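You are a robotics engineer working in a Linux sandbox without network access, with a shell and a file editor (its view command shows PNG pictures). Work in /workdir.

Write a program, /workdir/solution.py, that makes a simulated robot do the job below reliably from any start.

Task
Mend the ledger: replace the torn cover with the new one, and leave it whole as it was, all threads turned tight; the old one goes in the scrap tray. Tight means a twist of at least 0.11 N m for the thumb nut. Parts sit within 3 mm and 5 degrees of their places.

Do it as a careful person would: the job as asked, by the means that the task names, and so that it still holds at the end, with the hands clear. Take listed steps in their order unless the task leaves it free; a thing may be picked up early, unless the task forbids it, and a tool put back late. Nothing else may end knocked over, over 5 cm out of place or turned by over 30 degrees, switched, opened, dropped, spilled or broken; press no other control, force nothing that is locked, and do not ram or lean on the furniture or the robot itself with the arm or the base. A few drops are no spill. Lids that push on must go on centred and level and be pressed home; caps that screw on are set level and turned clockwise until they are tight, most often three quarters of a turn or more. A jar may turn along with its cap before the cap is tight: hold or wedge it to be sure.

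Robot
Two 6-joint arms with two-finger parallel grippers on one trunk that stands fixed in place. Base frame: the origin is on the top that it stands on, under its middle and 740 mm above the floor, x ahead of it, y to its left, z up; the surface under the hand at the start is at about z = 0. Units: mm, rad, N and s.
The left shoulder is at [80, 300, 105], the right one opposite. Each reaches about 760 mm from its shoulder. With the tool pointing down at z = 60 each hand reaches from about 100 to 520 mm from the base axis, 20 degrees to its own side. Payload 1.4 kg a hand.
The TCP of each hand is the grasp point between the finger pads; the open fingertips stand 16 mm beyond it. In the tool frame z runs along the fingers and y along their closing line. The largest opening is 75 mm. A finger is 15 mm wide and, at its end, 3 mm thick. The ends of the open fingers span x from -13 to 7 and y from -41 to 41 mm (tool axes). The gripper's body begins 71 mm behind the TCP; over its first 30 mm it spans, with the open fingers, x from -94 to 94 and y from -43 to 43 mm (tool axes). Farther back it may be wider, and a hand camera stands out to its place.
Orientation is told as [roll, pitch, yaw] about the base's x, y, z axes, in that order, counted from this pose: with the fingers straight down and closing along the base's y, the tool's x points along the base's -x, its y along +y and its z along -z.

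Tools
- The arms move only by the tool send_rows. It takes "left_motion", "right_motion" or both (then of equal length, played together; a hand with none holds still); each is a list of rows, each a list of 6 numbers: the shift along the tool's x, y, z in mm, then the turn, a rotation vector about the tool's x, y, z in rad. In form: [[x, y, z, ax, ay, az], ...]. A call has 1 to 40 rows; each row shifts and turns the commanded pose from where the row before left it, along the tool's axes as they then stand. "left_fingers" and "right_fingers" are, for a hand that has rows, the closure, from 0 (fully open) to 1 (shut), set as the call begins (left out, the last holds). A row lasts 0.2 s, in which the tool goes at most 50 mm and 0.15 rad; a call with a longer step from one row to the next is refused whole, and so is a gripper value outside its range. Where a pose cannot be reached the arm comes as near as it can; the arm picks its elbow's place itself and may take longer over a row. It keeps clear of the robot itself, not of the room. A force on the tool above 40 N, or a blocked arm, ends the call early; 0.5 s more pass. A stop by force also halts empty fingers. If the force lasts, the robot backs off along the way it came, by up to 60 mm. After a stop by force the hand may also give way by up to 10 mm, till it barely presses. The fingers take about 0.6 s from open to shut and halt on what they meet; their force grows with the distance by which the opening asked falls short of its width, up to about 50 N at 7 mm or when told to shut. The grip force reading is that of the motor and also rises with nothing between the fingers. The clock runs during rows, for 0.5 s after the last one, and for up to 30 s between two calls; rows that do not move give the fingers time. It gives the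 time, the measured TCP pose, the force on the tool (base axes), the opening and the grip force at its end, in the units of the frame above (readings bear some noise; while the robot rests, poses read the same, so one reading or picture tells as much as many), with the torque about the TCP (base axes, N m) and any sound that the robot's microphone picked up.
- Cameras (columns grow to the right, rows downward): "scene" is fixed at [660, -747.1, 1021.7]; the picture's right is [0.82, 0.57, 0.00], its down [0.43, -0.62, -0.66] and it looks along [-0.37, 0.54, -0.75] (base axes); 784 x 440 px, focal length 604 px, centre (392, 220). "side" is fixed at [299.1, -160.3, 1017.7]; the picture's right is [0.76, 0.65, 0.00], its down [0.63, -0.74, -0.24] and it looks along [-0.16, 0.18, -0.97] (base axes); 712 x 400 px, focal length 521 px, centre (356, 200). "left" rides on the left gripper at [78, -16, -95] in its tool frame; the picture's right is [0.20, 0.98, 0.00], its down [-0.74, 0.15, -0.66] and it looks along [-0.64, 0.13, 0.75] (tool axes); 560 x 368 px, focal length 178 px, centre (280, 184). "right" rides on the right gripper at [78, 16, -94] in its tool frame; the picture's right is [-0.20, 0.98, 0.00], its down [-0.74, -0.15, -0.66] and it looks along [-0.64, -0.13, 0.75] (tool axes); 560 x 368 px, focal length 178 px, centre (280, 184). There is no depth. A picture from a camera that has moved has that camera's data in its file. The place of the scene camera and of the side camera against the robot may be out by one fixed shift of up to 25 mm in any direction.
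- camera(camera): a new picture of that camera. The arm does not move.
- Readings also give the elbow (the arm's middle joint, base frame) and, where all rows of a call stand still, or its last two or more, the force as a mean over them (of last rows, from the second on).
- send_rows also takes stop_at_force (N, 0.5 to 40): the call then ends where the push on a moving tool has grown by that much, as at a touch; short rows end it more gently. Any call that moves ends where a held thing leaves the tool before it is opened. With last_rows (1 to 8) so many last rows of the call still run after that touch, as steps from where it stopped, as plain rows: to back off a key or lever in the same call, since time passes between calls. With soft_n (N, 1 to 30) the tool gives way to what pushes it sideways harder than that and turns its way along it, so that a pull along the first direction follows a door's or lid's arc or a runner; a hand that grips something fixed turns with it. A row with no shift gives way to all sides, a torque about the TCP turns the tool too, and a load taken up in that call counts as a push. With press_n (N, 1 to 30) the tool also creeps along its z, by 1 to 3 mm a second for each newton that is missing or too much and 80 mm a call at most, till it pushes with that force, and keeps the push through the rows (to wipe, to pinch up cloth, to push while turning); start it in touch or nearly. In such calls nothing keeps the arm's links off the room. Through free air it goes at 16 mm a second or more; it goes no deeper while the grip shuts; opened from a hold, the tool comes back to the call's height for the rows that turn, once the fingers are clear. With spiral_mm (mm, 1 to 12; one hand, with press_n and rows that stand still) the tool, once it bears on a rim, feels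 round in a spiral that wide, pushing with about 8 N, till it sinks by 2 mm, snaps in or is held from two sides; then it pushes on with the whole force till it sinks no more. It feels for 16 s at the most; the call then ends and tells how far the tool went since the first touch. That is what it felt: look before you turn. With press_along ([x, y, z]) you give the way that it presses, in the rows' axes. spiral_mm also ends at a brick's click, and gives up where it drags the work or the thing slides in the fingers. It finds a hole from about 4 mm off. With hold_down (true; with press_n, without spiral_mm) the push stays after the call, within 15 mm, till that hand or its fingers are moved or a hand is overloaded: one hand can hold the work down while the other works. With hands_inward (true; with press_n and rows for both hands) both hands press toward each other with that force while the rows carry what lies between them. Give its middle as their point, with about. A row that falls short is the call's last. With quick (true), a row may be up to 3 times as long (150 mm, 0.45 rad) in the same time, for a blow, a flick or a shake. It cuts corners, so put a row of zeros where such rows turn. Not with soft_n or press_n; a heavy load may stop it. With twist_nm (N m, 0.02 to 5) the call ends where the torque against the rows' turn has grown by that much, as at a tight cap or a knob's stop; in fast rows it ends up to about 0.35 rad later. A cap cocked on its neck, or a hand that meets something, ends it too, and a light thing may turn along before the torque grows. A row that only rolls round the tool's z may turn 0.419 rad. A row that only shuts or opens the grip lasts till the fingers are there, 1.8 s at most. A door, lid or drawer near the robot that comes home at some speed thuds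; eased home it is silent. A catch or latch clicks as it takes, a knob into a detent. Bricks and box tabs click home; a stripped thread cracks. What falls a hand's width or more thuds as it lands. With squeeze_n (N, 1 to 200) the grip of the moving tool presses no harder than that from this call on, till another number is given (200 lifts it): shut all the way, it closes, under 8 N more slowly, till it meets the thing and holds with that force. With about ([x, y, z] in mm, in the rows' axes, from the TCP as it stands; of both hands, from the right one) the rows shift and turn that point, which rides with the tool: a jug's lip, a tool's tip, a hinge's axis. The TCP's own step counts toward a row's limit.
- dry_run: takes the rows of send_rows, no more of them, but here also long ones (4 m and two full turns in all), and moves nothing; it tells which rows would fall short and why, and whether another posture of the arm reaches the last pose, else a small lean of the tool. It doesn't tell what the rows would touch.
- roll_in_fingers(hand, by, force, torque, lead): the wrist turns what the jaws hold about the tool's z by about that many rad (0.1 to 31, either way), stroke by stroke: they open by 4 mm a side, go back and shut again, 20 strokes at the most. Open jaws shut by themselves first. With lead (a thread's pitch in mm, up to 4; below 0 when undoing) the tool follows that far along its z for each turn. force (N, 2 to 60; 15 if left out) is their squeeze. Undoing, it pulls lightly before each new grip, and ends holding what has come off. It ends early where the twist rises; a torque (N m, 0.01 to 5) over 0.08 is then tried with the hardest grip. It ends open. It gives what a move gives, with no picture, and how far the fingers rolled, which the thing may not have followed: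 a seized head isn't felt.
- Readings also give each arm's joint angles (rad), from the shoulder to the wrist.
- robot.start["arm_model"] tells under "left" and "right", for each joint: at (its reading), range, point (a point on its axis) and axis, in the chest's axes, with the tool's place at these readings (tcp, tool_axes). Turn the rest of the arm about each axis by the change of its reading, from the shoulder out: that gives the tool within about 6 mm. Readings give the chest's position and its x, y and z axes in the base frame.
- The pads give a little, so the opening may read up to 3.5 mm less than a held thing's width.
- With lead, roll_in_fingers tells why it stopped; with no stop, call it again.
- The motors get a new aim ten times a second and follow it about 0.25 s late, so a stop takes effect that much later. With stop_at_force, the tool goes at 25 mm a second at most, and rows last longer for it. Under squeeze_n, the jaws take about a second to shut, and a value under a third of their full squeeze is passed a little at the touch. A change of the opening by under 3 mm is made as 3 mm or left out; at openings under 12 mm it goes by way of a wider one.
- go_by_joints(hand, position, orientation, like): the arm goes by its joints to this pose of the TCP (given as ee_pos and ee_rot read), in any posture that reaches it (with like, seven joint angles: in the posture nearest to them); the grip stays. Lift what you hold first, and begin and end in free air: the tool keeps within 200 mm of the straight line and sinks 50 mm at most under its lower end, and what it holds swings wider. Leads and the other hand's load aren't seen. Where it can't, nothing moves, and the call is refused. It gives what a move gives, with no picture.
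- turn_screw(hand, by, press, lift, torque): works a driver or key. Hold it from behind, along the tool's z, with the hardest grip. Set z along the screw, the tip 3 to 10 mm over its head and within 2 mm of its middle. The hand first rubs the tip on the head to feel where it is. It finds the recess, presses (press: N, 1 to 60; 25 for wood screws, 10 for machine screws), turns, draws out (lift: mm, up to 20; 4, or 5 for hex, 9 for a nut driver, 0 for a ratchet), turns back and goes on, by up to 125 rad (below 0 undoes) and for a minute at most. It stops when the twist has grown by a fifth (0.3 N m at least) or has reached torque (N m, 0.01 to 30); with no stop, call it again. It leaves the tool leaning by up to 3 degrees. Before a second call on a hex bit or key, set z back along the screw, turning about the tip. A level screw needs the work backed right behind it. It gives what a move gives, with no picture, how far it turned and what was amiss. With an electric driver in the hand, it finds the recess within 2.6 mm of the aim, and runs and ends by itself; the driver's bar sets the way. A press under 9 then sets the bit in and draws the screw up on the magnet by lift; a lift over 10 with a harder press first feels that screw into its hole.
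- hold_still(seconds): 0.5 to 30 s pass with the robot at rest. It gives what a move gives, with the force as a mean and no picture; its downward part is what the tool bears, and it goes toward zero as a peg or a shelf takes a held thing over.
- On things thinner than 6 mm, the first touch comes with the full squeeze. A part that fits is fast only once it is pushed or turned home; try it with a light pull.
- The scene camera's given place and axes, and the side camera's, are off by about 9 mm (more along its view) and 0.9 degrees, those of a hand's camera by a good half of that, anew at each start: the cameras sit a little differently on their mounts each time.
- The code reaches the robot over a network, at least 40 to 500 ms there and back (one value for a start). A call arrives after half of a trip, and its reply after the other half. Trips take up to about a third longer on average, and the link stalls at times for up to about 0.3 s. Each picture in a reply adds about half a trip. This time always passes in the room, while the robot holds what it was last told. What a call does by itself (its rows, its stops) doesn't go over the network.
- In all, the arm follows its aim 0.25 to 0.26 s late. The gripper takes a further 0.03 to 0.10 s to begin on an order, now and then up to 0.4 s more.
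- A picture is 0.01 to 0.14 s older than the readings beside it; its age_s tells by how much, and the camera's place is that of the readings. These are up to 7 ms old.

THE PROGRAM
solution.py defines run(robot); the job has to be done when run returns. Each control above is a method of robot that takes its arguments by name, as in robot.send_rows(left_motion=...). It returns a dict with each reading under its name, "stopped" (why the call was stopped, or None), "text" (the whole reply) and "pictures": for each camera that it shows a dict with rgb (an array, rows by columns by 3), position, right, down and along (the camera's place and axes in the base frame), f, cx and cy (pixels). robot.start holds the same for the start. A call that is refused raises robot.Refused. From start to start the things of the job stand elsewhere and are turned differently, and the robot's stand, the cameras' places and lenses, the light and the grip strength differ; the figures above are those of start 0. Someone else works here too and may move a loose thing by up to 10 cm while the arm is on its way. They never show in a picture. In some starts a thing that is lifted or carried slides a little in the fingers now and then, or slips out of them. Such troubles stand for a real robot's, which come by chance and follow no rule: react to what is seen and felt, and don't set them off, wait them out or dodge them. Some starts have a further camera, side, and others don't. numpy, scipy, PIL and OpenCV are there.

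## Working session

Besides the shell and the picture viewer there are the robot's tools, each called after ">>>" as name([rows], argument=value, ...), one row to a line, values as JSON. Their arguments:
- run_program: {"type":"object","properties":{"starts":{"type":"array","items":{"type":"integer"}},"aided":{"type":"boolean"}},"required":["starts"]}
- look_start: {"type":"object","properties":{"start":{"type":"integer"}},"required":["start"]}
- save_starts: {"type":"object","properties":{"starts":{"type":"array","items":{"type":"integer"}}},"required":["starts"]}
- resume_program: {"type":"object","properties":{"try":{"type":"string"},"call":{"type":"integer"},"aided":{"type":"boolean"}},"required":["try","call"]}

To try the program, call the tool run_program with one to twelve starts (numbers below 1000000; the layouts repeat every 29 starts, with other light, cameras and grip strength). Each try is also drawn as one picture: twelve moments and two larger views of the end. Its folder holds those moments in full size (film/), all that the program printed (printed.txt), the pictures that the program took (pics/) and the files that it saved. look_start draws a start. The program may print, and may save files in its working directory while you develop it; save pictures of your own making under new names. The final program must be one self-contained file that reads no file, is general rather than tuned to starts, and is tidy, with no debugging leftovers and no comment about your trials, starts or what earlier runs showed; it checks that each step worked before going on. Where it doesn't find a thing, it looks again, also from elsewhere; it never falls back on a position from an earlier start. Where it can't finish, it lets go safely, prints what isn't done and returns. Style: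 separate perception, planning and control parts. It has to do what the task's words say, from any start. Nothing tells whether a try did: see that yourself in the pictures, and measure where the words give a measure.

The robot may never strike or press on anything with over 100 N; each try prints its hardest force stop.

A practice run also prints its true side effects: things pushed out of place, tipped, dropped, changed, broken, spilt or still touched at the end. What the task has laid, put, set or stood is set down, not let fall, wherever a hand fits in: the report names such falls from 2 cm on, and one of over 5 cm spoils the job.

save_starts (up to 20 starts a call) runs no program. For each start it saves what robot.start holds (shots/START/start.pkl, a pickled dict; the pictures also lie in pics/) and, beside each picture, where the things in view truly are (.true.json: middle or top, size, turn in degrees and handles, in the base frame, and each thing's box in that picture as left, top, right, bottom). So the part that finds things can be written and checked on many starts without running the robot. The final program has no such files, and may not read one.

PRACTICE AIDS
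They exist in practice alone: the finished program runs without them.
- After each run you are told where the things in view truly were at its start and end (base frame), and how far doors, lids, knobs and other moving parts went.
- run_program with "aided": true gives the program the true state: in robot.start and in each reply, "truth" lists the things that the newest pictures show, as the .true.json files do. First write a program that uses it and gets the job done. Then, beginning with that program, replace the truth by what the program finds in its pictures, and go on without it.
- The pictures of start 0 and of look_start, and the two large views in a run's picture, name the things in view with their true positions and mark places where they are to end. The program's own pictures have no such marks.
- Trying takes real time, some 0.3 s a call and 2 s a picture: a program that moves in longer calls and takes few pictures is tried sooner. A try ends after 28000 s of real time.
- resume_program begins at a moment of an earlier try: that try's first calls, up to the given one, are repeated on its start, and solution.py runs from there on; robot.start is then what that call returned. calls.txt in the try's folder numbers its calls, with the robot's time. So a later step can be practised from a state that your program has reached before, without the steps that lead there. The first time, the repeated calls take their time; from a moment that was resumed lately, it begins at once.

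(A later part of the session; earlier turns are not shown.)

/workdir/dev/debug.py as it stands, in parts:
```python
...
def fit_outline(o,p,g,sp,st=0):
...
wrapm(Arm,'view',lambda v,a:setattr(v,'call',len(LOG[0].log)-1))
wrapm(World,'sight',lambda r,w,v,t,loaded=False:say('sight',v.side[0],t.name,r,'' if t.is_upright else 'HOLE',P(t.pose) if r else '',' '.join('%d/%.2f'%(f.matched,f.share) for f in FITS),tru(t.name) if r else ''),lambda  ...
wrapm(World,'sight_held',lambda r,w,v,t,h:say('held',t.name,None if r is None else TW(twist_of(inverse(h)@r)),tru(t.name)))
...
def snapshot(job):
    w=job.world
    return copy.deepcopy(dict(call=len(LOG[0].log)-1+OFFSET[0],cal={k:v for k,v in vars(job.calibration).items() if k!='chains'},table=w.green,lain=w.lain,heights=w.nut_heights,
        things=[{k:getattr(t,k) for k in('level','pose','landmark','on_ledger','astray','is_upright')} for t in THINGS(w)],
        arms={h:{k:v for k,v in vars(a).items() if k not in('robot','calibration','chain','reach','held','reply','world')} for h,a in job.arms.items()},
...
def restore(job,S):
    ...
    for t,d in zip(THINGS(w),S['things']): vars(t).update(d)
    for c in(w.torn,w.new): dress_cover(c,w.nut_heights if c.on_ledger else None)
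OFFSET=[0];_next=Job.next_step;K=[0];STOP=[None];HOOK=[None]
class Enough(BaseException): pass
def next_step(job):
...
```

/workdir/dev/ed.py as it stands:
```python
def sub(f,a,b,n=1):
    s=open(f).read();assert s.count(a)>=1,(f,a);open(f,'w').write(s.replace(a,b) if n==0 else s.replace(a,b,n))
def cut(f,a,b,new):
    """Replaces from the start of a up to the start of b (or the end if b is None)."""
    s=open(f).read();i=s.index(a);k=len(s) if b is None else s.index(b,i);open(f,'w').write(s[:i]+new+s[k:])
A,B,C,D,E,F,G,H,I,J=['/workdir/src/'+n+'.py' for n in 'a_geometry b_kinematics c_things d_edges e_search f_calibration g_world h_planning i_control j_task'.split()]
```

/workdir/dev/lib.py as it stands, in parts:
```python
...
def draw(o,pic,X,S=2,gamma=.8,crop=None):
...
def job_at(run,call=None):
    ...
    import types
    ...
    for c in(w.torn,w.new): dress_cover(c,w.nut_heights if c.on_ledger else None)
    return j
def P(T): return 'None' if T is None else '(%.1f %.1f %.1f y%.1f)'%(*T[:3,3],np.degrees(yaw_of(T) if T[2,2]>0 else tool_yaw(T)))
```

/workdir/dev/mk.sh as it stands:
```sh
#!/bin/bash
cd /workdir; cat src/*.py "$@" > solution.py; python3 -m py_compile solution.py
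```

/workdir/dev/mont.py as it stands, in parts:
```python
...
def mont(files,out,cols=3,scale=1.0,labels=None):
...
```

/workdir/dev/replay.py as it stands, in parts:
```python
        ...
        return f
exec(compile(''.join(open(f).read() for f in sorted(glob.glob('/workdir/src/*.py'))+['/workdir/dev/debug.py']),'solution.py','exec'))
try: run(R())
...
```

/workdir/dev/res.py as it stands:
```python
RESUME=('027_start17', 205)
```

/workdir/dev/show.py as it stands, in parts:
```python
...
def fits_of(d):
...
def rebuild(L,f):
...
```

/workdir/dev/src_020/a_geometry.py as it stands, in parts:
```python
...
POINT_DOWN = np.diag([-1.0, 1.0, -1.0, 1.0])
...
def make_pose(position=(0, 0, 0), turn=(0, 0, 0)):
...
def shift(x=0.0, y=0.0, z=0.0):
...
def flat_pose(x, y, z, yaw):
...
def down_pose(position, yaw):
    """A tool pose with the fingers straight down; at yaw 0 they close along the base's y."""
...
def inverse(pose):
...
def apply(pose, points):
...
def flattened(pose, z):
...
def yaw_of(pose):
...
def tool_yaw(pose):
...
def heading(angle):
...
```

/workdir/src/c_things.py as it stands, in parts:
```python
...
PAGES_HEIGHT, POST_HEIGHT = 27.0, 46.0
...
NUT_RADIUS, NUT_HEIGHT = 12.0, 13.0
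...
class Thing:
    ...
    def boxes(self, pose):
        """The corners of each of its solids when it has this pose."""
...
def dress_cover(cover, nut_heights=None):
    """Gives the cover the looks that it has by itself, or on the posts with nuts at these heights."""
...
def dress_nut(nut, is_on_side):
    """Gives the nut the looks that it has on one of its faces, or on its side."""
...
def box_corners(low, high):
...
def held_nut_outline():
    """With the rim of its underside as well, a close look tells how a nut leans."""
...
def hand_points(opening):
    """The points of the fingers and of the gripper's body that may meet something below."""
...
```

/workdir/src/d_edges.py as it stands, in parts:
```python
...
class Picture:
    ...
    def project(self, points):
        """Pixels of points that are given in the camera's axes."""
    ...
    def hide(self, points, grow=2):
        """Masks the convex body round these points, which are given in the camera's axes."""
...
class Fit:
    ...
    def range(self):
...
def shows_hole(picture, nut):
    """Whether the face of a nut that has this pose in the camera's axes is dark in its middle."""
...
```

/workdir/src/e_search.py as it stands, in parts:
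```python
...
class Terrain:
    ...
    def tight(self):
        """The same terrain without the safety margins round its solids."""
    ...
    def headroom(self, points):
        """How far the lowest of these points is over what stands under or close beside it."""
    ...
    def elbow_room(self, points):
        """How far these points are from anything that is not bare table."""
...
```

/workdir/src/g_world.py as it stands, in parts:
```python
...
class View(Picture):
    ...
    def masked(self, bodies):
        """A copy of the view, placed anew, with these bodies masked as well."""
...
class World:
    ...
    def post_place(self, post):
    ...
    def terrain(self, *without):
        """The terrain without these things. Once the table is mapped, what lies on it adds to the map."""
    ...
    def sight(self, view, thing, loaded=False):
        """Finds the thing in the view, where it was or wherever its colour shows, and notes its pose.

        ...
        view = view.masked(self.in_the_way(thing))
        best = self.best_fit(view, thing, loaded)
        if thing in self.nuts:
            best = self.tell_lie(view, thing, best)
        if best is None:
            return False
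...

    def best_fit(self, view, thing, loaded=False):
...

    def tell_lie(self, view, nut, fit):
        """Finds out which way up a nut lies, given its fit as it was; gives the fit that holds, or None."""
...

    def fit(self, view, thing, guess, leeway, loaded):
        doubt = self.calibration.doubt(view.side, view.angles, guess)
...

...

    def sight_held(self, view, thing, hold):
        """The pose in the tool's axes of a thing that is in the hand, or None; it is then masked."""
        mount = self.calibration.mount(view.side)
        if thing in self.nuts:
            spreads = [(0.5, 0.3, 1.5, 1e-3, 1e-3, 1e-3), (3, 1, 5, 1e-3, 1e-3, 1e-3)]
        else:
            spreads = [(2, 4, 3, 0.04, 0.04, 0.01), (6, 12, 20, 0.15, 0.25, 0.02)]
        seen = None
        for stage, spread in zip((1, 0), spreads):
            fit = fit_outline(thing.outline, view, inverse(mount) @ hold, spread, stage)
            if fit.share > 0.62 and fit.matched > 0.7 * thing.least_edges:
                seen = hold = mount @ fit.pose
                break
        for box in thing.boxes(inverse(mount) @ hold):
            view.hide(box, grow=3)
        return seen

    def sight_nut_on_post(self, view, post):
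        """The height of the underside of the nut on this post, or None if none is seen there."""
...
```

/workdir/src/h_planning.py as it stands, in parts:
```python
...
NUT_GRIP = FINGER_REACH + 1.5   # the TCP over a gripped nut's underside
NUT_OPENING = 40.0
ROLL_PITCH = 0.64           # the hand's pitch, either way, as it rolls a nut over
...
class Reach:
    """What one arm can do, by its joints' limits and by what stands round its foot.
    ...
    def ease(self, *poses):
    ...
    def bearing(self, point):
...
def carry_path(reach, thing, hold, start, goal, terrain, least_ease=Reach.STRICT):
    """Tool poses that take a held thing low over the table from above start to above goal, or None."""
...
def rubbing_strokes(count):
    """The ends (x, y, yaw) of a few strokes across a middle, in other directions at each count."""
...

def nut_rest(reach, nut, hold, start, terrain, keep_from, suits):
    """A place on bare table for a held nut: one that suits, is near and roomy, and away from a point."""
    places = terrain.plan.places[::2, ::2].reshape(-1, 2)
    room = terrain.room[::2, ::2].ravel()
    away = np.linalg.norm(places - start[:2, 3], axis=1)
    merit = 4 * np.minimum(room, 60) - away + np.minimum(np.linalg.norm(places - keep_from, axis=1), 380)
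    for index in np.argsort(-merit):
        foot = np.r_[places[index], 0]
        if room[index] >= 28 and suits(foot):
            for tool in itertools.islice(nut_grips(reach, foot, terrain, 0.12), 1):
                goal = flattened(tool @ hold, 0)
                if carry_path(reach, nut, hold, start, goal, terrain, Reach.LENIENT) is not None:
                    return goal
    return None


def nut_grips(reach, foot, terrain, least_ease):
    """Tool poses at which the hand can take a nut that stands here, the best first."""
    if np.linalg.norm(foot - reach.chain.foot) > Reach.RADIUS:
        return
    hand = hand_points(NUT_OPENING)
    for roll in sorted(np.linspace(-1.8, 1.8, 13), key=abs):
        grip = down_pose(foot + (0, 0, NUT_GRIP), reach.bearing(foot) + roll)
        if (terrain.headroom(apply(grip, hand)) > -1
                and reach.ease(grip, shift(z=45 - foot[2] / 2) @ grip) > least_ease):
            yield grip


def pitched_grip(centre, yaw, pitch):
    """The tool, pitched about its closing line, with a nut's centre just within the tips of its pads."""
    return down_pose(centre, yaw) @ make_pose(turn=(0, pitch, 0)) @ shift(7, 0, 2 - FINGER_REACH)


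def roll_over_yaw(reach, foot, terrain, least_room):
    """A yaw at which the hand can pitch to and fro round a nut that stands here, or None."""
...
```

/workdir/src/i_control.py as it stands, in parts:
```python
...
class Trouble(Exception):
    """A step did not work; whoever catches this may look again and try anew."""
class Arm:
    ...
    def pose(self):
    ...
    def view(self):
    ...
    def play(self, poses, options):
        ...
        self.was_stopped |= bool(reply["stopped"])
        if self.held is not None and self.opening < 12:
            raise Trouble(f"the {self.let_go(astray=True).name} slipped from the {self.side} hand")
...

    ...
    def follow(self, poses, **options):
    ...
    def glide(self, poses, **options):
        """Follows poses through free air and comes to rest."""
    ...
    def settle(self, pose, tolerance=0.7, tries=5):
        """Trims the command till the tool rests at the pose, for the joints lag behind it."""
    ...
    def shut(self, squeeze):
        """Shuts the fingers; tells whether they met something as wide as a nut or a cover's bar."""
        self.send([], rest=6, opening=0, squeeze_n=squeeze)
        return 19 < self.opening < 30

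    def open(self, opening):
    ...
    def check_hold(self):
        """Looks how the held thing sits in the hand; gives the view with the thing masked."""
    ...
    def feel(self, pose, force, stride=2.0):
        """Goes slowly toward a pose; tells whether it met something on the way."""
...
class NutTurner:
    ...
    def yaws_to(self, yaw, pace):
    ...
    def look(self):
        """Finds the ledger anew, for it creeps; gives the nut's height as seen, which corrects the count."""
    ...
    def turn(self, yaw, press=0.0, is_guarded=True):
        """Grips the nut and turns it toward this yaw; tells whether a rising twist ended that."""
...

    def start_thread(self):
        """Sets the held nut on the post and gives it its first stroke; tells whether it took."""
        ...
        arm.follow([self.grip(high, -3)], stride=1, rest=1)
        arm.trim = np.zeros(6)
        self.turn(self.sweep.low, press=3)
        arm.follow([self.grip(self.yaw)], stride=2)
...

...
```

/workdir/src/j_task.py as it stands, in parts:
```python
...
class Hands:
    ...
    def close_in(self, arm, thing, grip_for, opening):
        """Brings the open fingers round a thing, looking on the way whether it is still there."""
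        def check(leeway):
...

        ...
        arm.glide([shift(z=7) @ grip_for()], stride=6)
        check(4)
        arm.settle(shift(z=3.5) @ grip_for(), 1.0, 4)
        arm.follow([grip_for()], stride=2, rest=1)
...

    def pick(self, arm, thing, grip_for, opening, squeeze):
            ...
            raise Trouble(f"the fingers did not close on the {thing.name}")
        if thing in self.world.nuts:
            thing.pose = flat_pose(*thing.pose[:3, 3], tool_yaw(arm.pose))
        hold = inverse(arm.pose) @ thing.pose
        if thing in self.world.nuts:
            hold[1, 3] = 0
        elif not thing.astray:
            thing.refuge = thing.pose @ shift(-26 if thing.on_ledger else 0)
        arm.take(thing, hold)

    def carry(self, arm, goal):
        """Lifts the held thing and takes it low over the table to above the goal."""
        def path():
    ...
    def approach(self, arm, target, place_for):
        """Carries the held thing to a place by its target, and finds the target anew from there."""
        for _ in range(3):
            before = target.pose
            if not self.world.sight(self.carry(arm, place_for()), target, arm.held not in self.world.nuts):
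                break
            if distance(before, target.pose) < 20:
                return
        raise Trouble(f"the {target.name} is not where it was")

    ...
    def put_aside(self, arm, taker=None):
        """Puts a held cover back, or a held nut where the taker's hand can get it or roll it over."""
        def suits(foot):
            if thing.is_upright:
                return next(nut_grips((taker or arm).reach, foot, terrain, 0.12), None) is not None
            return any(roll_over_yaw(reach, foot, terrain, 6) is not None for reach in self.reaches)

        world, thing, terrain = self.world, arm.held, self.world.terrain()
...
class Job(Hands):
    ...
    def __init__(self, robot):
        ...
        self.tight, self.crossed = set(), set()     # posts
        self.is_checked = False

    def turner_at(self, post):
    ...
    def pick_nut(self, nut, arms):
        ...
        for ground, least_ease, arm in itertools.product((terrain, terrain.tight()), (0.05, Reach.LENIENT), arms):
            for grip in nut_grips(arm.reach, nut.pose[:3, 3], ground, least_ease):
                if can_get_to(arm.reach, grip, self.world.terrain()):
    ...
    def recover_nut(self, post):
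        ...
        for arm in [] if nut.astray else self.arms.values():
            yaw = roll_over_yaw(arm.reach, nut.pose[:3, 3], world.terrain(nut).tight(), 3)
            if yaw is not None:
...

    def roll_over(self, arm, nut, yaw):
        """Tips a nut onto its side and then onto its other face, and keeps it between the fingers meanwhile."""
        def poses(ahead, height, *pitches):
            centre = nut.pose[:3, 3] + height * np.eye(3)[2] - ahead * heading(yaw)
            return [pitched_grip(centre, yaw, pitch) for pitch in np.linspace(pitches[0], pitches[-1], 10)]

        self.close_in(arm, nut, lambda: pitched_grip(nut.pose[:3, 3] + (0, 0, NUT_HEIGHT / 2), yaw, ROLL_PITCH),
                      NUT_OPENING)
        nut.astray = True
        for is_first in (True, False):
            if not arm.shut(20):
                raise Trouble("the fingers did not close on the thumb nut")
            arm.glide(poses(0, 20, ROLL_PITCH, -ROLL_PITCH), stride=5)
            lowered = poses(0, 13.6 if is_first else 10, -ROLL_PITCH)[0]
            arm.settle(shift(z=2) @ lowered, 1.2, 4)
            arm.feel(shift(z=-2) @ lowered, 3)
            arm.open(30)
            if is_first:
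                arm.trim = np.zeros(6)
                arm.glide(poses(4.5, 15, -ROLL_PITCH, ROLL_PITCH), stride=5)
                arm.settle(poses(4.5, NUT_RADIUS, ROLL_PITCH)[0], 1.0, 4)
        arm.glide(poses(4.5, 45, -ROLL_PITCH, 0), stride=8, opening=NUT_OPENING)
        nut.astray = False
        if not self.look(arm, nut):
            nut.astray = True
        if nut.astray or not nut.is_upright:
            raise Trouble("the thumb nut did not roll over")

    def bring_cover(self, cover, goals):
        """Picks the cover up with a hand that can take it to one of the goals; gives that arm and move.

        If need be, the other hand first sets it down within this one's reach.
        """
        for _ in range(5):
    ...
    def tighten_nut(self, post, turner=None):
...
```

```bash
cd /workdir; cat > /tmp/e1.py <<'EOF'
import sys;sys.path.insert(0,'dev')
from ed import *
cut(G,'    def sight_held(','    def sight_nut_on_post','''    def sight_held(self, view, thing, hold):
        """The pose in the tool's axes of a thing that is in the hand, or None; it is then masked."""
        mount, seen = self.calibration.mount(view.side), None
        outline, least_share = thing.outline, 0.62
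        spreads = [(2, 4, 3, 0.04, 0.04, 0.01), (6, 12, 20, 0.15, 0.25, 0.02)]
        if thing in self.nuts:
            outline, least_share = held_nut_outline(), 0.74
            spreads = [] if thing.is_on_side else [(1, 0.3, 2.5, 1e-3, 0.05, 1e-3)]
        for stage, spread in zip((1, 0), spreads):
            fit = fit_outline(outline, view, inverse(mount) @ hold, spread, stage)
            if fit.share > least_share and fit.matched > 0.7 * thing.least_edges:
                seen = hold = mount @ fit.pose
                break
        for box in thing.boxes(inverse(mount) @ hold):
            view.hide(box, grow=3)
        return seen

''')
cut(H,'def nut_rest(','def pitched_grip','''def nut_rest(reach, nut, hold, start, terrain, keep_from, suits):
    """A pose on bare table for a held nut: one that suits, is near and roomy, and away from a point."""
    places = terrain.plan.places[::2, ::2].reshape(-1, 2)
    room = terrain.room[::2, ::2].ravel()
    away = np.linalg.norm(places - start[:2, 3], axis=1)
    merit = 4 * np.minimum(room, 60) - away + np.minimum(np.linalg.norm(places - keep_from, axis=1), 380)
    for index in np.argsort(-merit):
        tools = nut_grips(reach, shift(*places[index]), terrain, 0.12) if room[index] >= 28 else []
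        for tool in itertools.islice(tools, None if nut.is_on_side else 1):
            goal = flattened(tool @ hold, 0)
            if suits(goal) and carry_path(reach, nut, hold, start, goal, terrain, Reach.LENIENT):
                return goal
    return None


def nut_grips(reach, pose, terrain, least_ease, is_on_side=False):
    """Tool poses at which the hand can take a nut that has this pose, the best first."""
    foot, hand = pose[:3, 3], hand_points(NUT_OPENING)
    if np.linalg.norm(foot - reach.chain.foot) > Reach.RADIUS:
        return
    yaws = reach.bearing(foot) + np.array(sorted(np.linspace(-1.8, 1.8, 13), key=abs))
    if is_on_side:
        yaws = [yaw_of(pose) + skew + k * np.pi / 2 for skew in (0, 0.15, -0.15, 0.3, -0.3) for k in range(4)]
    for yaw in yaws:
        grip = down_pose(foot + (0, 0, NUT_GRIP), yaw)
        if (terrain.headroom(apply(grip, hand)) > -1
                and reach.ease(grip, shift(z=45 - foot[2] / 2) @ grip) > least_ease):
            yield grip


''')
cut(H,'def roll_over_yaw(',None,'''def roll_over_yaw(reach, pose, terrain, least_room, is_on_side):
    """A yaw at which the hand can pitch to and fro round a nut that has this pose, or None."""
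    foot, hand = pose[:3, 3], hand_points(NUT_OPENING)
    if np.linalg.norm(foot - reach.chain.foot) > Reach.RADIUS or terrain.elbow_room(foot) < 20:
        return None
    hand = np.vstack([hand[hand[:, 2] < 0], box_corners((-94, -50, -120), (100, 50, -100))])
    yaws = reach.bearing(foot) + np.array([1.6, -1.6, 1.3, -1.3, 1.85, -1.85, 1.0, -1.0])
    if is_on_side:
        yaws = yaw_of(pose) + np.array([0, np.pi])
    for yaw in yaws:
        poses = [pitched_grip(foot + (0, 0, NUT_HEIGHT / 2), yaw, pitch)
                 for pitch in np.linspace(ROLL_PITCH, -ROLL_PITCH, 5)]
        if (terrain.headroom(np.vstack([apply(tool, hand) for tool in poses])) > least_room
                and reach.ease(*poses, shift(z=40) @ poses[0]) > least_room / 80):
            return yaw
    return None
''')
sub(I,'self.opening < 12:','self.opening < 8:')
sub(I,'return 19 < self.opening < 30','return 9 < self.opening < 30')
cut(I,'    def start_thread(','        arm.trim = np.zeros(6)\n        self.turn(self.sweep.low, press=3)','''    def start_thread(self, attempt):
        """Rubs the held nut onto its post, wider at each attempt, and gives it a stroke; tells if it took."""
        arm, high = self.arm, self.sweep.high
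        arm.glide([self.grip(step, 15) for step in self.yaws_to(high, 0.14)] + [self.grip(high, 7)], stride=4)
        self.world.sight(arm.check_hold(), self.world.cover)
        arm.settle(self.grip(high, 3), 0.4, 8)
        arm.follow([self.grip(high, -3)], stride=1, rest=1)
        strokes = rubbing_strokes(attempt) * min(0.7 + 0.2 * attempt, 1.1)
        arm.follow([shift(x, y) @ self.grip(high, -3) for x, y, _ in strokes], stride=2, rest=1)
''')
sub(J,'''        if thing in self.world.nuts:
            thing.pose = flat_pose(*thing.pose[:3, 3], tool_yaw(arm.pose))
        hold = inverse(arm.pose) @ thing.pose
        if thing in self.world.nuts:
            hold[1, 3] = 0
        elif not thing.astray:
            thing.refuge = thing.pose @ shift(-26 if thing.on_ledger else 0)
''','''        hold = inverse(arm.pose) @ thing.pose
        if thing in self.world.nuts:
            is_by_faces = arm.opening < 18
            dress_nut(thing, thing.is_on_side or is_by_faces)
            hold = shift(hold[0, 3], 0, hold[2, 3]) @ POINT_DOWN @ flat_pose(0, 0, 0, is_by_faces * np.pi / 2)
        elif not thing.astray:
            thing.refuge = thing.pose @ shift(-26 if thing.on_ledger else 0)
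''')
sub(J,'''        def suits(foot):
            if thing.is_upright:
                return next(nut_grips((taker or arm).reach, foot, terrain, 0.12), None) is not None
            return any(roll_over_yaw(reach, foot, terrain, 6) is not None for reach in self.reaches)
''','''        def suits(pose):
            if thing.is_upright:
                return next(nut_grips((taker or arm).reach, pose, terrain, 0.12), None) is not None
            return any(roll_over_yaw(reach, pose, terrain, 8, thing.is_on_side) is not None
                       for reach in self.reaches)
''')
sub(J,'nut_grips(arm.reach, nut.pose[:3, 3], ground, least_ease)','nut_grips(arm.reach, nut.pose, ground, least_ease, nut.is_on_side)')
sub(J,'roll_over_yaw(arm.reach, nut.pose[:3, 3], world.terrain(nut).tight(), 3)','roll_over_yaw(arm.reach, nut.pose, world.terrain(nut).tight(), 3, nut.is_on_side)')
cut(J,'    def roll_over(','    def bring_cover','''    def roll_over(self, arm, nut, yaw):
        """Tips a nut from a face onto its side, and from its side onto a face, without leaving it."""
        def poses(height, *pitches):
            centre = nut.pose[:3, 3] + (0, 0, height)
            return [pitched_grip(centre, yaw, pitch) for pitch in np.linspace(pitches[0], pitches[-1], 10)]

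        def tip(height):
            nut.astray = True
            if not arm.shut(20):
                raise Trouble("the fingers did not close on the thumb nut")
            arm.glide(poses(20, ROLL_PITCH, -ROLL_PITCH), stride=5)
            lowered = poses(height, -ROLL_PITCH)[0]
            arm.settle(shift(z=2) @ lowered, 1.2, 4)
            arm.feel(shift(z=-2) @ lowered, 3)
            arm.open(30)
            arm.trim = np.zeros(6)
            nut.pose = make_pose(-4.5 * heading(yaw)) @ nut.pose
            dress_nut(nut, not nut.is_on_side)

        middle = NUT_RADIUS if nut.is_on_side else NUT_HEIGHT / 2
        self.close_in(arm, nut, lambda: poses(middle, ROLL_PITCH)[0], NUT_OPENING)
        if not nut.is_on_side:
            tip(13.6)
            arm.glide(poses(15, -ROLL_PITCH, ROLL_PITCH), stride=5)
            arm.settle(poses(NUT_RADIUS, ROLL_PITCH)[0], 1.0, 4)
        tip(10)
        arm.glide(poses(45, -ROLL_PITCH, 0), stride=8, opening=NUT_OPENING)
        nut.astray = False
        if not self.look(arm, nut):
            nut.astray = True
            raise Trouble("the thumb nut did not roll over")

''')
sub(J,'''        for _ in range(3):
            self.approach(arm, world.new,
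                          lambda: flat_pose(*world.post_place(post)[:2], POST_HEIGHT + 16, sweep.view))
            if turner.start_thread():
                return self.tighten_nut(post, turner)
        raise Trouble("the nut does not take on its thread")
''','''        self.approach(arm, world.new, lambda: flat_pose(*world.post_place(post)[:2], POST_HEIGHT + 16, sweep.view))
        if not turner.start_thread(self.false_starts[post]):
            self.false_starts[post] += 1
            raise Trouble("the nut does not take on its thread")
        self.tighten_nut(post, turner)
''')
sub(J,'''        self.is_checked = False
''','''        self.false_starts = Counter()
        self.is_checked = False
''')
f='dev/debug.py'
sub(f,"'astray','is_upright')","'astray','is_upright','is_on_side','refuge')")
sub(f,"    for c in(w.torn,w.new): dress_cover(c,w.nut_heights if c.on_ledger else None)\n","    for c in(w.torn,w.new): dress_cover(c,w.nut_heights if c.on_ledger else None)\n    for n in w.nuts: dress_nut(n,n.is_on_side)\n")
sub(f,"'' if t.is_upright else 'HOLE'","'SIDE' if t.is_on_side else '' if t.is_upright else 'HOLE'")
sub('dev/lib.py',"    return j\n","    for n in w.nuts: dress_nut(n,n.is_on_side)\n    return j\n")
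EOF
python3 /tmp/e1.py; echo "RESUME=[('027_start17',205),('027_start20',76),('027_start24',279)]" > dev/res.py; dev/mk.sh dev/debug.py dev/res.py; grep -n "nut_grips\|roll_over_yaw" dev/*.py | head
```

```text
dev/last_full.py:1170:            for tool in nut_grips(reach, np.r_[places[index], 0], terrain, 0.1)[:1]:
dev/last_full.py:1177:def nut_grips(reach, foot, terrain, margin=0.03):
dev/last_full.py:1639:        yaw = tool_yaw(nut_grips(arm.reach, nut.pose[:3, 3], world.terrain(nut))[0])
dev/plan_all.py:21:        r=nut_rest(R[k.side],w.nuts[post],hold,start,T:=w.terrain(),w.new.pose[:2,3],lambda f:next(nut_grips(R[k.side],f,T,.12),None) is not None)
dev/plan_all.py:35:        k=plan_sweep(rs,w.cover,post,w.terrain());nut=w.nuts[post];gr=list(nut_grips(R[k.side],nut.pose[:3,3],w.terrain(nut),.05))
dev/q13.py:10:            g=[g for g in nut_grips(r,f,T.tight(),Reach.LENIENT)]
```

>>> resume_program(try="027_start20", call=76, aided=true)

```text
start 20: the program ran to its end; ended at 377 s after 97 calls; force stops 0; side effects: none; picture: runs/029_start20/film.png
truly, at the start (base frame, mm): post-bound ledger middle [279.0, 6.0, 23.0], turned 91.0 degrees; new cover middle [280.0, -255.0, 6.0], turned 116.0 degrees; thumb nut middle [349.0, 76.0, 46.0], turned 91.0 degrees; thumb nut middle [209.0, 75.0, 46.0], turned 91.0 degrees; torn cover middle [279.0, 6.0, 33.0], turned 91.0 degrees; scrap top [305.0, 295.0, 4.0], turned 90.0 degrees; scrap tray middle [305.0, 295.0, 14.0], turned 90.0 degrees; pocket volume middle [305.0, -434.0, 62.0], turned 90.0 degrees; pocket volume middle [305.0, -488.0, 62.0], turned 90.0 degrees; sorting stand middle [305.0, -515.0, 19.0], turned 90.0 degrees; pocket volume middle [305.0, -542.0, 62.0], turned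 -90.0 degrees; pocket volume middle [305.0, -596.0, 62.0], turned 90.0 degrees
truly, at the end (base frame, mm): post-bound ledger middle [279.0, 5.0, 23.0], turned 91.0 degrees; new cover middle [280.0, -255.0, 6.0], turned 116.0 degrees; thumb nut middle [348.0, 76.0, 46.0], turned 91.0 degrees; thumb nut middle [189.0, 141.0, 12.0], turned -140.0 degrees; torn cover middle [279.0, 6.0, 33.0], turned 91.0 degrees; scrap top [305.0, 295.0, 4.0], turned 90.0 degrees; pocket volume middle [305.0, -434.0, 62.0], turned 90.0 degrees; pocket volume middle [305.0, -488.0, 62.0], turned 90.0 degrees; scrap tray middle [305.0, 295.0, 14.0], turned 90.0 degrees; pocket volume middle [305.0, -542.0, 62.0], turned -90.0 degrees; sorting stand middle [305.0, -515.0, 19.0], turned 90.0 degrees; pocket volume middle [305.0, -596.0, 62.0], turned 90.0 degrees; teak book case middle [285.0, -760.0, 40.0], turned 90.0 degrees
('027_start20', 76)
no hand can take the thumb nut
the thumb nut is not where it was
the thumb nut is not where it was
the thumb nut is not where it was
the thumb nut is not where it was
the thumb nut is not where it was
the thumb nut is not where it was
the thumb nut does not lie as it was put
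the thumb nut is not where it was
Not done: the torn cover is not in the scrap tray; the new cover is not on the ledger; the thumb nuts are not both tight on the new cover
calls 98 sim 377 real 98 troubles 9
```

```bash
cd /workdir; cut -c1-210 runs/029_start20/trace.txt | head -150
```

```text
  0 STEP recover_nut at call 76
  0 == recover_nut t=0 0
  0 == pick_nut t=0 thumb nut
  0 !! trouble no hand can take the thumb nut
  0 == clear_hands t=0
  1   send l {'opening': 42} (186.9 95.3 79.6 y25.9 t0.5) lag [-0.1 0.7 2.5 | -0.5 0.1 0.1] F [-0.15  0.19 -0.42] M [-0.04 -0.01 -0.03] w 41.9 
  1 STEP recover_nut at call 77
  1 == find t=230 thumb nut
  1   reset [-0.1 0.7 2.5 | -0.5 0.1 0.1]
  4 sight l thumb nut False   0/0.00 12/0.55 0/0.00 
  6 sight l thumb nut True SIDE (194.0 133.7 0.9 y87.7 t0.0) 0/0.00 18/0.82 0/0.00 16/0.62 15/0.58 25/0.96 25/0.96 25/0.96 14/0.58 <348 76 39 y91 t0> <193 135 -4 y-178 t90>
  6 == recover_nut t=240 0
  6 == pick_nut t=240 thumb nut
  6 == close_in t=240 left thumb nut
  7   send l {'opening': 40.0} (195.1 133.2 82.5 y-91.6 t0.1) lag [-0.3 0.2 -0.6 | 0.1 0.2 -0.5] F [-0.09  0.6  -0.39] M [-0.01  0.03 -0.02] w 38.9 
  9 sight l thumb nut True SIDE (194.7 136.0 0.7 y91.2 t0.0) 22/0.92 20/0.83 20/0.83 <348 76 39 y91 t0> <193 135 -4 y-178 t90>
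 11 sight l thumb nut True  (194.6 135.7 5.2 y91.2 t0.0) 20/0.77 10/0.71 15/0.62 16/0.62 20/0.77 16/0.67 15/0.62 20/0.83 19/0.79 <348 76 39 y91 t0> <193 135 -4 y-178 t90>
 11 !! trouble the thumb nut is not where it was
 11 == clear_hands t=250
 12   send l {'opening': 42} (193.9 134.7 26.5 y-92.1 t0.3) lag [-0.8 -0.6 -1.3 | -0.2 -0.2 -0.2] F [ 0.11 -0.46  0.41] M [0.02 0.   0.  ] w 41.9 
 13 STEP recover_nut at call 89
 13 == find t=254 thumb nut
 15 sight l thumb nut True SIDE (194.3 135.7 1.4 y89.7 t0.0) 11/0.52 12/0.57 25/0.96 <348 76 39 y91 t0> <193 135 -4 y-178 t90>
 15 == recover_nut t=257 0
 15 == pick_nut t=257 thumb nut
 15 == close_in t=257 left thumb nut
 16   send l {'opening': 40.0} (195.7 135.5 82.4 y-89.8 t0.1) lag [-0.1 0.5 -0.5 | 0.3 0.1 -0.4] F [ 0.97 -1.09  0.42] M [0.04 0.03 0.02] w 38.9 
 18 sight l thumb nut True SIDE (195.2 135.5 -0.4 y92.0 t0.0) 22/0.92 20/0.83 21/0.88 <348 76 39 y91 t0> <193 135 -4 y-178 t90>
 20 sight l thumb nut False SIDE  21/0.81 15/0.62 9/0.64 12/0.50 19/0.73 16/0.67 16/0.62 18/0.75 18/0.75 
 20 !! trouble the thumb nut is not where it was
 20 == clear_hands t=264
 21   send l {'opening': 42} (196.0 135.0 25.4 y-90.2 t0.3) lag [-0.5 0.4 -1.4 | -0.2 -0.2 -0.0] F [0.08 0.46 0.41] M [0.02 0.02 0.  ] w 41.9 
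 22 STEP recover_nut at call 98
 22 == find t=268 thumb nut
 24 sight l thumb nut True SIDE (194.6 135.3 0.4 y91.7 t0.0) 25/0.96 10/0.53 14/0.67 <348 76 39 y91 t0> <193 135 -4 y-178 t90>
 24 == recover_nut t=271 0
 24 == pick_nut t=271 thumb nut
 24 == close_in t=271 left thumb nut
 25   send l {'opening': 40.0} (196.4 136.0 82.7 y-87.5 t0.1) lag [0.8 0.9 -0.7 | 0.2 0.2 -0.7] F [ 1.44 -1.12  0.58] M [0.03 0.   0.03] w 38.9 
 27 sight l thumb nut True SIDE (194.5 135.3 0.0 y91.6 t0.0) 23/0.88 19/0.79 15/0.58 24/0.92 23/0.88 23/0.88 14/0.58 20/0.83 19/0.79 <348 76 39 y91 t0> <193 135 -4 y-178 t90>
 29 sight l thumb nut False SIDE  14/0.54 16/0.67 6/0.43 17/0.65 12/0.50 16/0.73 12/0.52 17/0.71 17/0.71 
 29 !! trouble the thumb nut is not where it was
 29 == clear_hands t=278
 30   send l {'opening': 42} (193.5 135.4 24.5 y-88.1 t0.1) lag [0.6 -1.0 0.1 | 0.1 0.2 -0.3] F [-0.49  0.92 -0.24] M [ 0.01  0.01 -0.01] w 41.9 
 31 STEP recover_nut at call 107
 31 == find t=282 thumb nut
 33 sight l thumb nut True SIDE (193.9 136.0 4.5 y88.1 t0.0) 24/0.92 15/0.75 11/0.58 <348 76 39 y91 t0> <193 135 -4 y-178 t90>
 33 == recover_nut t=285 0
 33 == pick_nut t=285 thumb nut
 33 == close_in t=285 left thumb nut
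 34   send l {'opening': 40.0} (195.1 135.0 82.0 y-91.2 t0.3) lag [-0.6 0.5 -0.1 | 0.3 0.4 -0.6] F [ 0.99 -0.94  0.57] M [0.05 0.   0.01] w 38.9 
 36 sight l thumb nut True SIDE (194.3 135.0 -0.2 y91.2 t0.0) 23/0.96 19/0.79 17/0.74 <348 76 39 y91 t0> <193 135 -4 y-178 t90>
 39 sight l thumb nut False SIDE  17/0.71 14/0.58 8/0.62 16/0.67 15/0.62 17/0.71 10/0.56 19/0.79 16/0.70 
 39 !! trouble the thumb nut is not where it was
 39 == clear_hands t=292
 40   send l {'opening': 42} (194.5 134.5 25.4 y-91.8 t0.3) lag [-0.3 0.1 -1.1 | -0.0 -0.3 -0.1] F [ 0.33 -0.59  0.1 ] M [0.02 0.05 0.02] w 41.9 
 41 STEP recover_nut at call 117
 41 == find t=296 thumb nut
 43 sight l thumb nut True SIDE (194.4 135.0 -2.0 y92.1 t0.0) 24/0.92 10/0.53 10/0.50 <348 76 39 y91 t0> <193 135 -4 y-178 t90>
 43 == recover_nut t=299 0
 43 == pick_nut t=299 thumb nut
 43 == close_in t=299 left thumb nut
 44   send l {'opening': 40.0} (195.1 135.2 81.6 y-87.3 t0.3) lag [0.6 0.0 0.3 | 0.2 0.4 -0.4] F [ 1.45 -1.18  0.45] M [ 0.02 -0.01  0.02] w 38.9 
 46 sight l thumb nut True SIDE (194.5 134.9 -0.7 y91.4 t0.0) 23/0.88 15/0.68 11/0.46 23/0.88 23/0.88 23/0.88 15/0.62 20/0.83 21/0.88 <348 76 39 y91 t0> <193 135 -4 y-178 t90>
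 48 sight l thumb nut False SIDE  16/0.67 13/0.54 14/0.58 16/0.62 16/0.67 15/0.62 10/0.62 17/0.71 19/0.79 
 48 !! trouble the thumb nut is not where it was
 48 == clear_hands t=306
 49   send l {'opening': 42} (194.7 134.5 24.7 y-87.7 t0.3) lag [0.1 0.4 -0.9 | -0.2 -0.2 -0.3] F [ 0.17 -0.65 -0.02] M [0.02 0.01 0.02] w 41.9 
 50 STEP recover_nut at call 126
 50 == find t=310 thumb nut
 52 sight l thumb nut True SIDE (194.7 135.4 -1.6 y91.1 t0.0) 25/0.96 13/0.59 15/0.79 <348 76 39 y91 t0> <193 135 -4 y-178 t90>
 52 == recover_nut t=313 0
 52 == pick_nut t=313 thumb nut
 52 == close_in t=313 left thumb nut
 53   send l {'opening': 40.0} (196.5 135.0 81.9 y-88.5 t0.1) lag [-0.1 1.1 -0.0 | 0.1 0.3 -0.2] F [ 0.62 -0.43  0.31] M [ 0.02 -0.01 -0.01] w 38.9 
 55 sight l thumb nut True SIDE (194.7 135.1 -0.4 y92.4 t0.0) 24/0.92 19/0.79 19/0.79 <348 76 39 y91 t0> <193 135 -4 y-178 t90>
 57 sight l thumb nut False SIDE  15/0.58 18/0.75 16/0.67 16/0.62 11/0.46 19/0.73 16/0.67 16/0.67 16/0.73 
 57 !! trouble the thumb nut is not where it was
 57 == clear_hands t=319
 58   send l {'opening': 42} (194.1 135.0 23.7 y-89.0 t0.1) lag [0.3 -0.6 0.4 | -0.0 -0.0 0.1] F [ 0.63 -0.26  0.12] M [ 0.01  0.04 -0.02] w 41.9 
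 59 STEP recover_nut at call 135
 59 == find t=323 thumb nut
 61 sight l thumb nut True SIDE (194.1 135.7 1.4 y91.0 t0.0) 25/0.96 11/0.55 15/0.79 <348 76 39 y91 t0> <193 135 -4 y-178 t90>
 61 == recover_nut t=326 0
 61 == pick_nut t=326 thumb nut
 61 == close_in t=326 left thumb nut
 62   send l {'opening': 40.0} (195.0 135.6 82.4 y-88.5 t0.3) lag [0.3 0.1 -0.6 | 0.2 0.4 -0.3] F [ 1.03 -1.15  0.66] M [-0.05  0.    0.03] w 38.9 
 64 sight l thumb nut True  (193.9 136.9 6.8 y91.0 t0.0) 23/0.88 13/0.72 17/0.65 23/0.88 23/0.88 23/0.88 17/0.71 22/0.92 <348 76 39 y91 t0> <193 135 -4 y-178 t90>
 67 sight l thumb nut True  (194.1 136.0 5.4 y-0.1 t0.0) 19/0.79 20/0.83 18/0.75 15/0.62 12/0.67 15/0.58 19/0.79 16/0.62 12/0.63 <348 76 39 y91 t0> <193 135 -4 y-178 t90>
 71   settled [-0.1 0.3 0.8 | 0.1 0.2 -0.0]
 73   send l {'stop_at_force': 4} (194.7 134.5 22.6 y-89.1 t0.2) lag [-0.3 -0.0 -0.7 | -0.1 0.1 -0.1] F [-1.4  2.3 -0.3] M [ 0.02 -0.02 -0.04] w 38.9 
 74   send l {'opening': 0} (194.5 134.8 22.2 y-89.1 t0.1) lag [0.1 0.0 -0.5 | -0.1 0.1 -0.1] F [ 0.17 -0.14  0.69] M [ 0.01 -0.01  0.02] w 23.0 
 74 == put_aside t=343 left
 74 == carry t=343 left
 76 held thumb nut [2.5 -0.3 -2.6 | 0.0 8.0 -0.0] <348 76 39 y91 t0> <193 134 2 y-178 t90>
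 77   settled [-1.0 -0.6 -1.7 | -0.4 0.1 0.2]
 79 held thumb nut None <348 76 39 y91 t0> <186 140 5 y-145 t82>
 79 == set_down t=350 left 42
 80   settled [0.0 0.6 -1.2 | 0.1 -0.3 -0.1]
 81   send l {'stop_at_force': 4} (187.6 144.6 22.9 y-50.8 t8.2) lag [-0.6 -0.6 -0.0 | 0.3 0.1 0.3] F [ 0.2  0.4 -1. ] M [-0.01  0.01  0.01] w 23.0 STOP row 4 (left hand): the force on the tool changed by as mu
 82   send l {'stop_at_force': 4} (187.7 144.8 22.9 y-50.7 t8.2) lag [-0.5 -0.2 -0.0 | 0.3 0.1 0.2] F [-0.4 -0.6 -0.3] M [-0.02 -0.03  0.01] w 23.0 STOP row 3 (left hand): the force on the tool changed by as mu
 83   send l {'opening': 42} (187.8 144.9 22.9 y-50.7 t8.2) lag [-0.5 -0.1 -0.0 | 0.3 0.1 0.2] F [-0.03 -0.6  -0.09] M [ 0.01  0.02 -0.02] w 42.0 
 85 sight l thumb nut False   19/0.79 18/0.78 
 85 !! trouble the thumb nut does not lie as it was put
 85 == clear_hands t=358
 86   send l {'opening': 42} (186.5 146.6 79.2 y-50.3 t7.9) lag [2.2 -0.7 1.9 | -0.0 0.6 -0.0] F [-0.15 -0.34 -0.72] M [-0.04 -0.02 -0.05] w 42.0 
 86 STEP recover_nut at call 162
 86 == find t=359 thumb nut
 86   reset [2.2 -0.7 1.9 | -0.0 0.6 -0.0]
 89 sight l thumb nut True SIDE (190.3 142.3 -1.8 y-48.4 t0.0) 13/0.59 13/0.62 24/1.00 <348 76 39 y91 t0> <189 141 -4 y-140 t90>
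 89 == recover_nut t=363 0
 89 == pick_nut t=363 thumb nut
 89 == close_in t=363 left thumb nut
 90   send l {'opening': 40.0} (190.5 141.6 82.2 y-48.7 t0.2) lag [0.2 0.1 -0.4 | -0.1 0.4 0.2] F [ 0.6  -1.62  0.28] M [ 0.    0.01 -0.04] w 39.0 
 92 sight l thumb nut True SIDE (189.0 142.1 0.5 y-48.9 t0.0) 25/0.96 19/0.79 14/0.61 <348 76 39 y91 t0> <189 141 -4 y-140 t90>
 94 sight l thumb nut True SIDE (193.0 138.0 -5.7 y131.0 t0.0) 10/0.56 14/0.67 13/0.50 19/0.79 8/0.44 15/0.62 21/0.84 15/0.62 16/0.70 <348 76 39 y91 t0> <189 141 -4 y-140 t90>
 94 !! trouble the thumb nut is not where it was
 94 == finish t=369
 94 == clear_hands t=369
 95   send l {'opening': 42} (190.1 141.7 25.7 y-48.2 t0.3) lag [-0.9 0.2 -0.9 | 0.0 -0.3 -0.1] F [-0.37  0.57  0.35] M [ 0.02 -0.01  0.01] w 42.0 
```

```bash
cd /workdir/dev; cat q11.py; cat show.py; cat mont.py
```

```text
from show import *
run=sys.argv[1];L,F=fits_of(run);ims=[];lab=[]
for c in map(int,sys.argv[2:]):
    fs=[f for f in F if f['call']==c and len(f['edges']['points'])==48]
    for f in fs:
        o,p=rebuild(L,f);u=p.project(apply(f['guess'],(0,0,8)));p.hidden[:]=p.hidden
        ims.append(draw(o,p,f['pose'],4,.9,(u[0]-45,u[1]-40,u[0]+45,u[1]+40)));lab.append(f"{c} {f['matched']}/{f['share']:.2f}")
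mont(ims,'/workdir/view/m.png',4,1,lab)
"""show.py DIR call[:k] ... draws the fits made on those calls (best, or k-th)."""
from lib import *
def fits_of(d):
    d=glob.glob(f'/workdir/runs/{d}*')[0] if d!='rp' else '/workdir/dev/rp'
    return pickle.load(open(d+'/log.pkl','rb')),pickle.load(open(d+'/fits.pkl','rb'))
def rebuild(L,f):
    p=Picture(list(L[f['call']][2]['pictures'].values())[0]);p.hidden=np.unpackbits(f['hidden']).reshape(p.hidden.shape);p.pose=f['cam']
    o=Outline();o.pieces=[0]*len(f['edges']['points']);o.blocks=f['blocks'];o.__dict__['edges']=Edges(**f['edges']);return o,p
if __name__=='__main__':
    L,F=fits_of(sys.argv[1]);ims=[];lab=[];zoom=float(os.environ.get('Z',1)) if (os:=__import__('os')) else 1
    for a in sys.argv[2:]:
        c,*k=a.split(':');fs=[f for f in F if f['call']==int(c)]
        if not fs: im=np.asarray(list(L[int(c)][2]['pictures'].values())[0]['rgb'])[:,:,::-1].copy();ims.append(im[:250] if im.shape[1]==560 else cv2.resize(im,(445,250)));lab.append(a);continue
        f=fs[int(k[0])] if k else max(fs,key=lambda f:f['matched']*f['share']);o,p=rebuild(L,f)
        crop=(0,0,560,250) if zoom==1 else (280-280/zoom,max(0,120-125/zoom),280+280/zoom,max(0,120-125/zoom)+250/zoom)
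        ims.append(draw(o,p,f['pose'],zoom*1.0,.9,crop));lab.append(f"{a} {f['matched']}/{f['share']:.2f}")
    mont(ims,'/workdir/view/m.png',3 if len(ims)>4 else 2,1,lab)
import sys,cv2,numpy as np
def mont(files,out,cols=3,scale=1.0,labels=None):
    ims=[cv2.imread(f) if isinstance(f,str) else f for f in files]
    ims=[cv2.resize(i,None,fx=scale,fy=scale,interpolation=cv2.INTER_CUBIC if scale>1 else cv2.INTER_AREA) for i in ims]
    h=max(i.shape[0] for i in ims); w=max(i.shape[1] for i in ims)
    rows=(len(ims)+cols-1)//cols
    o=np.zeros((rows*h,cols*w,3),np.uint8)
    for k,i in enumerate(ims):
        r,c=divmod(k,cols)
        o[r*h:r*h+i.shape[0],c*w:c*w+i.shape[1]]=i
        lab=labels[k] if labels else (files[k][-28:] if isinstance(files[k],str) else str(k))
        cv2.putText(o,str(lab),(c*w+4,r*h+14),0,0.5,(0,255,255),1)
    cv2.imwrite(out,o)
if __name__=='__main__':
    mont(sys.argv[4:],sys.argv[1],int(sys.argv[2]),float(sys.argv[3]))
```

```bash
cd /workdir/dev; cat > q18.py <<'EOF'
from show import *
run=sys.argv[1];L,F=fits_of(run);ims=[];lab=[]
for c in map(int,sys.argv[2:]):
    fs=[f for f in F if f['call']==c];f=fs[0]
    o,p=rebuild(L,f);u=p.project(apply(f['pose'],(0,0,12)))
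    crop=(u[0]-50,u[1]-40,u[0]+50,u[1]+45)
    ims.append(draw(o,p,f['pose'],3,.9,crop));lab.append(f"{c} {f['matched']}/{f['share']:.2f}")
    ims.append(draw(o,p,f['pose']@shift(z=1e4),3,.9,crop));lab.append('')
mont(ims,'/workdir/view/m.png',4,1,lab)
EOF
python3 q18.py 029_start20 9 11 20 39 92 94 && echo ok
```

```text
ok
```

View /workdir/view/m.png

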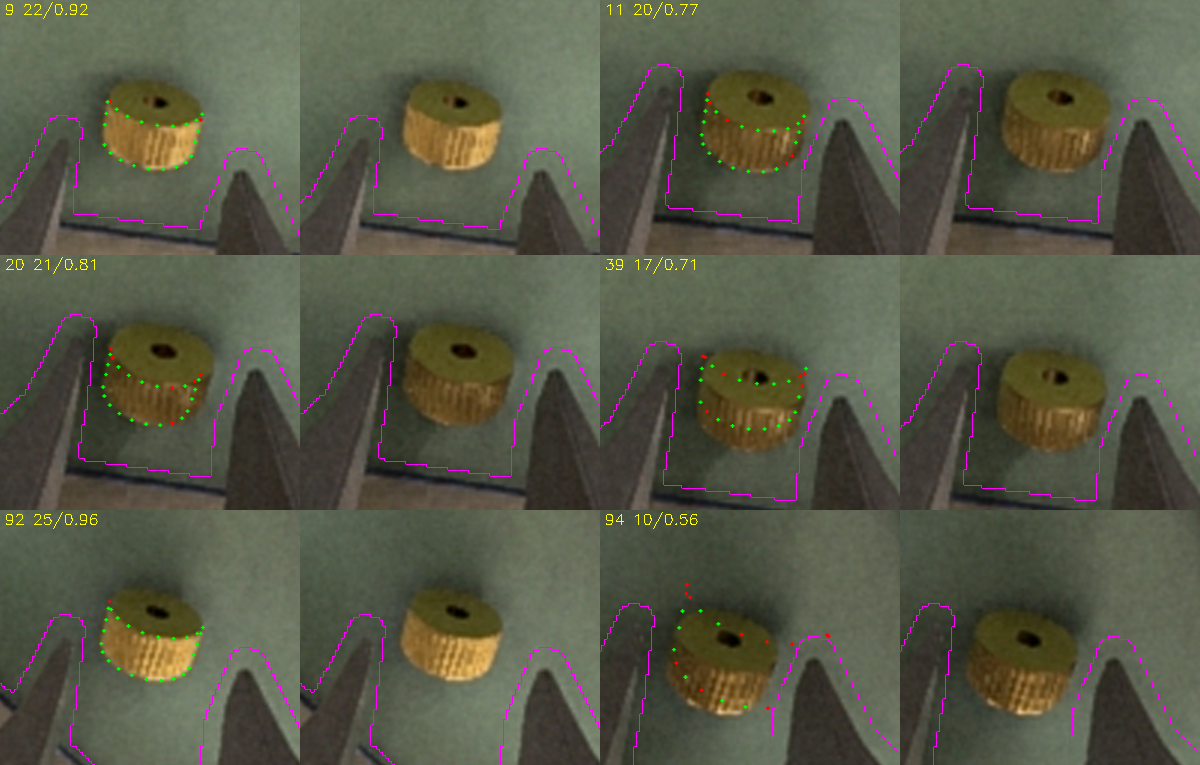

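```bash
cd /workdir; cat > /tmp/e2.py <<'EOF'
import sys;sys.path.insert(0,'dev')
from ed import *
sub(G,'''        best = self.best_fit(view, thing, loaded)
        if thing in self.nuts:
            best = self.tell_lie(view, thing, best)
''','''        best = self.fit_nut(view, thing) if thing in self.nuts else self.best_fit(view, thing, loaded)
''')
cut(G,'    def tell_lie(','    def fit(self','''    def fit_nut(self, view, nut):
        """The best fit of a nut, which also tells which way up it lies; or None."""
        was = copy.copy(nut)
        for is_on_side in (True, False) if nut.astray or nut.is_on_side else (False,):
            dress_nut(nut, is_on_side)
            fit = self.best_fit(view, nut)
            if fit is not None:
                nut.is_upright = not (is_on_side or shows_hole(view, fit.pose))
                return fit
        vars(nut).update(vars(was))
        return None

''')
sub(J,'''        check(4)
''','''        if not thing.is_on_side:        # the hand's shadow now hides a lying nut's bright band
            check(4)
''')
EOF
python3 /tmp/e2.py; dev/mk.sh dev/debug.py dev/res.py
```

```text
(no output)
```

>>> resume_program(try="027_start20", call=76, aided=true)

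```text
start 20: the program ran to its end; ended at 459 s after 65 calls; force stops 0; side effects: none; picture: runs/030_start20/film.png
truly, at the start (base frame, mm): post-bound ledger middle [279.0, 6.0, 23.0], turned 91.0 degrees; new cover middle [280.0, -255.0, 6.0], turned 116.0 degrees; thumb nut middle [349.0, 76.0, 46.0], turned 91.0 degrees; thumb nut middle [209.0, 75.0, 46.0], turned 91.0 degrees; torn cover middle [279.0, 6.0, 33.0], turned 91.0 degrees; scrap top [305.0, 295.0, 4.0], turned 90.0 degrees; scrap tray middle [305.0, 295.0, 14.0], turned 90.0 degrees; pocket volume middle [305.0, -434.0, 62.0], turned 90.0 degrees; pocket volume middle [305.0, -488.0, 62.0], turned 90.0 degrees; sorting stand middle [305.0, -515.0, 19.0], turned 90.0 degrees; pocket volume middle [305.0, -542.0, 62.0], turned -90.0 degrees; pocket volume middle [305.0, -596.0, 62.0], turned 90.0 degrees
truly, at the end (base frame, mm): post-bound ledger middle [279.0, 5.0, 23.0], turned 91.0 degrees; new cover middle [280.0, -255.0, 6.0], turned 116.0 degrees; thumb nut middle [348.0, 76.0, 46.0], turned 91.0 degrees; thumb nut middle [22.0, -110.0, 12.0], turned 89.0 degrees; torn cover middle [279.0, 6.0, 33.0], turned 91.0 degrees; scrap top [305.0, 295.0, 4.0], turned 90.0 degrees; pocket volume middle [305.0, -434.0, 62.0], turned 90.0 degrees; scrap tray middle [305.0, 295.0, 14.0], turned 90.0 degrees; pocket volume middle [305.0, -488.0, 62.0], turned 90.0 degrees; pocket volume middle [305.0, -542.0, 62.0], turned -90.0 degrees; sorting stand middle [305.0, -515.0, 19.0], turned 90.0 degrees; pocket volume middle [305.0, -596.0, 62.0], turned 90.0 degrees; teak book case middle [285.0, -760.0, 40.0], turned 90.0 degrees
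('027_start20', 76)
no hand can take the thumb nut
the left arm did not get where it was sent
the left arm did not get where it was sent
the left arm did not get where it was sent
the left arm did not get where it was sent
the left arm did not get where it was sent
the right hand has no clear way to [ 277. -356.  162.]
the left arm did not get where it was sent
Not done: the torn cover is not in the scrap tray; the new cover is not on the ledger; the thumb nuts are not both tight on the new cover
calls 66 sim 459 real 148 troubles 9
```

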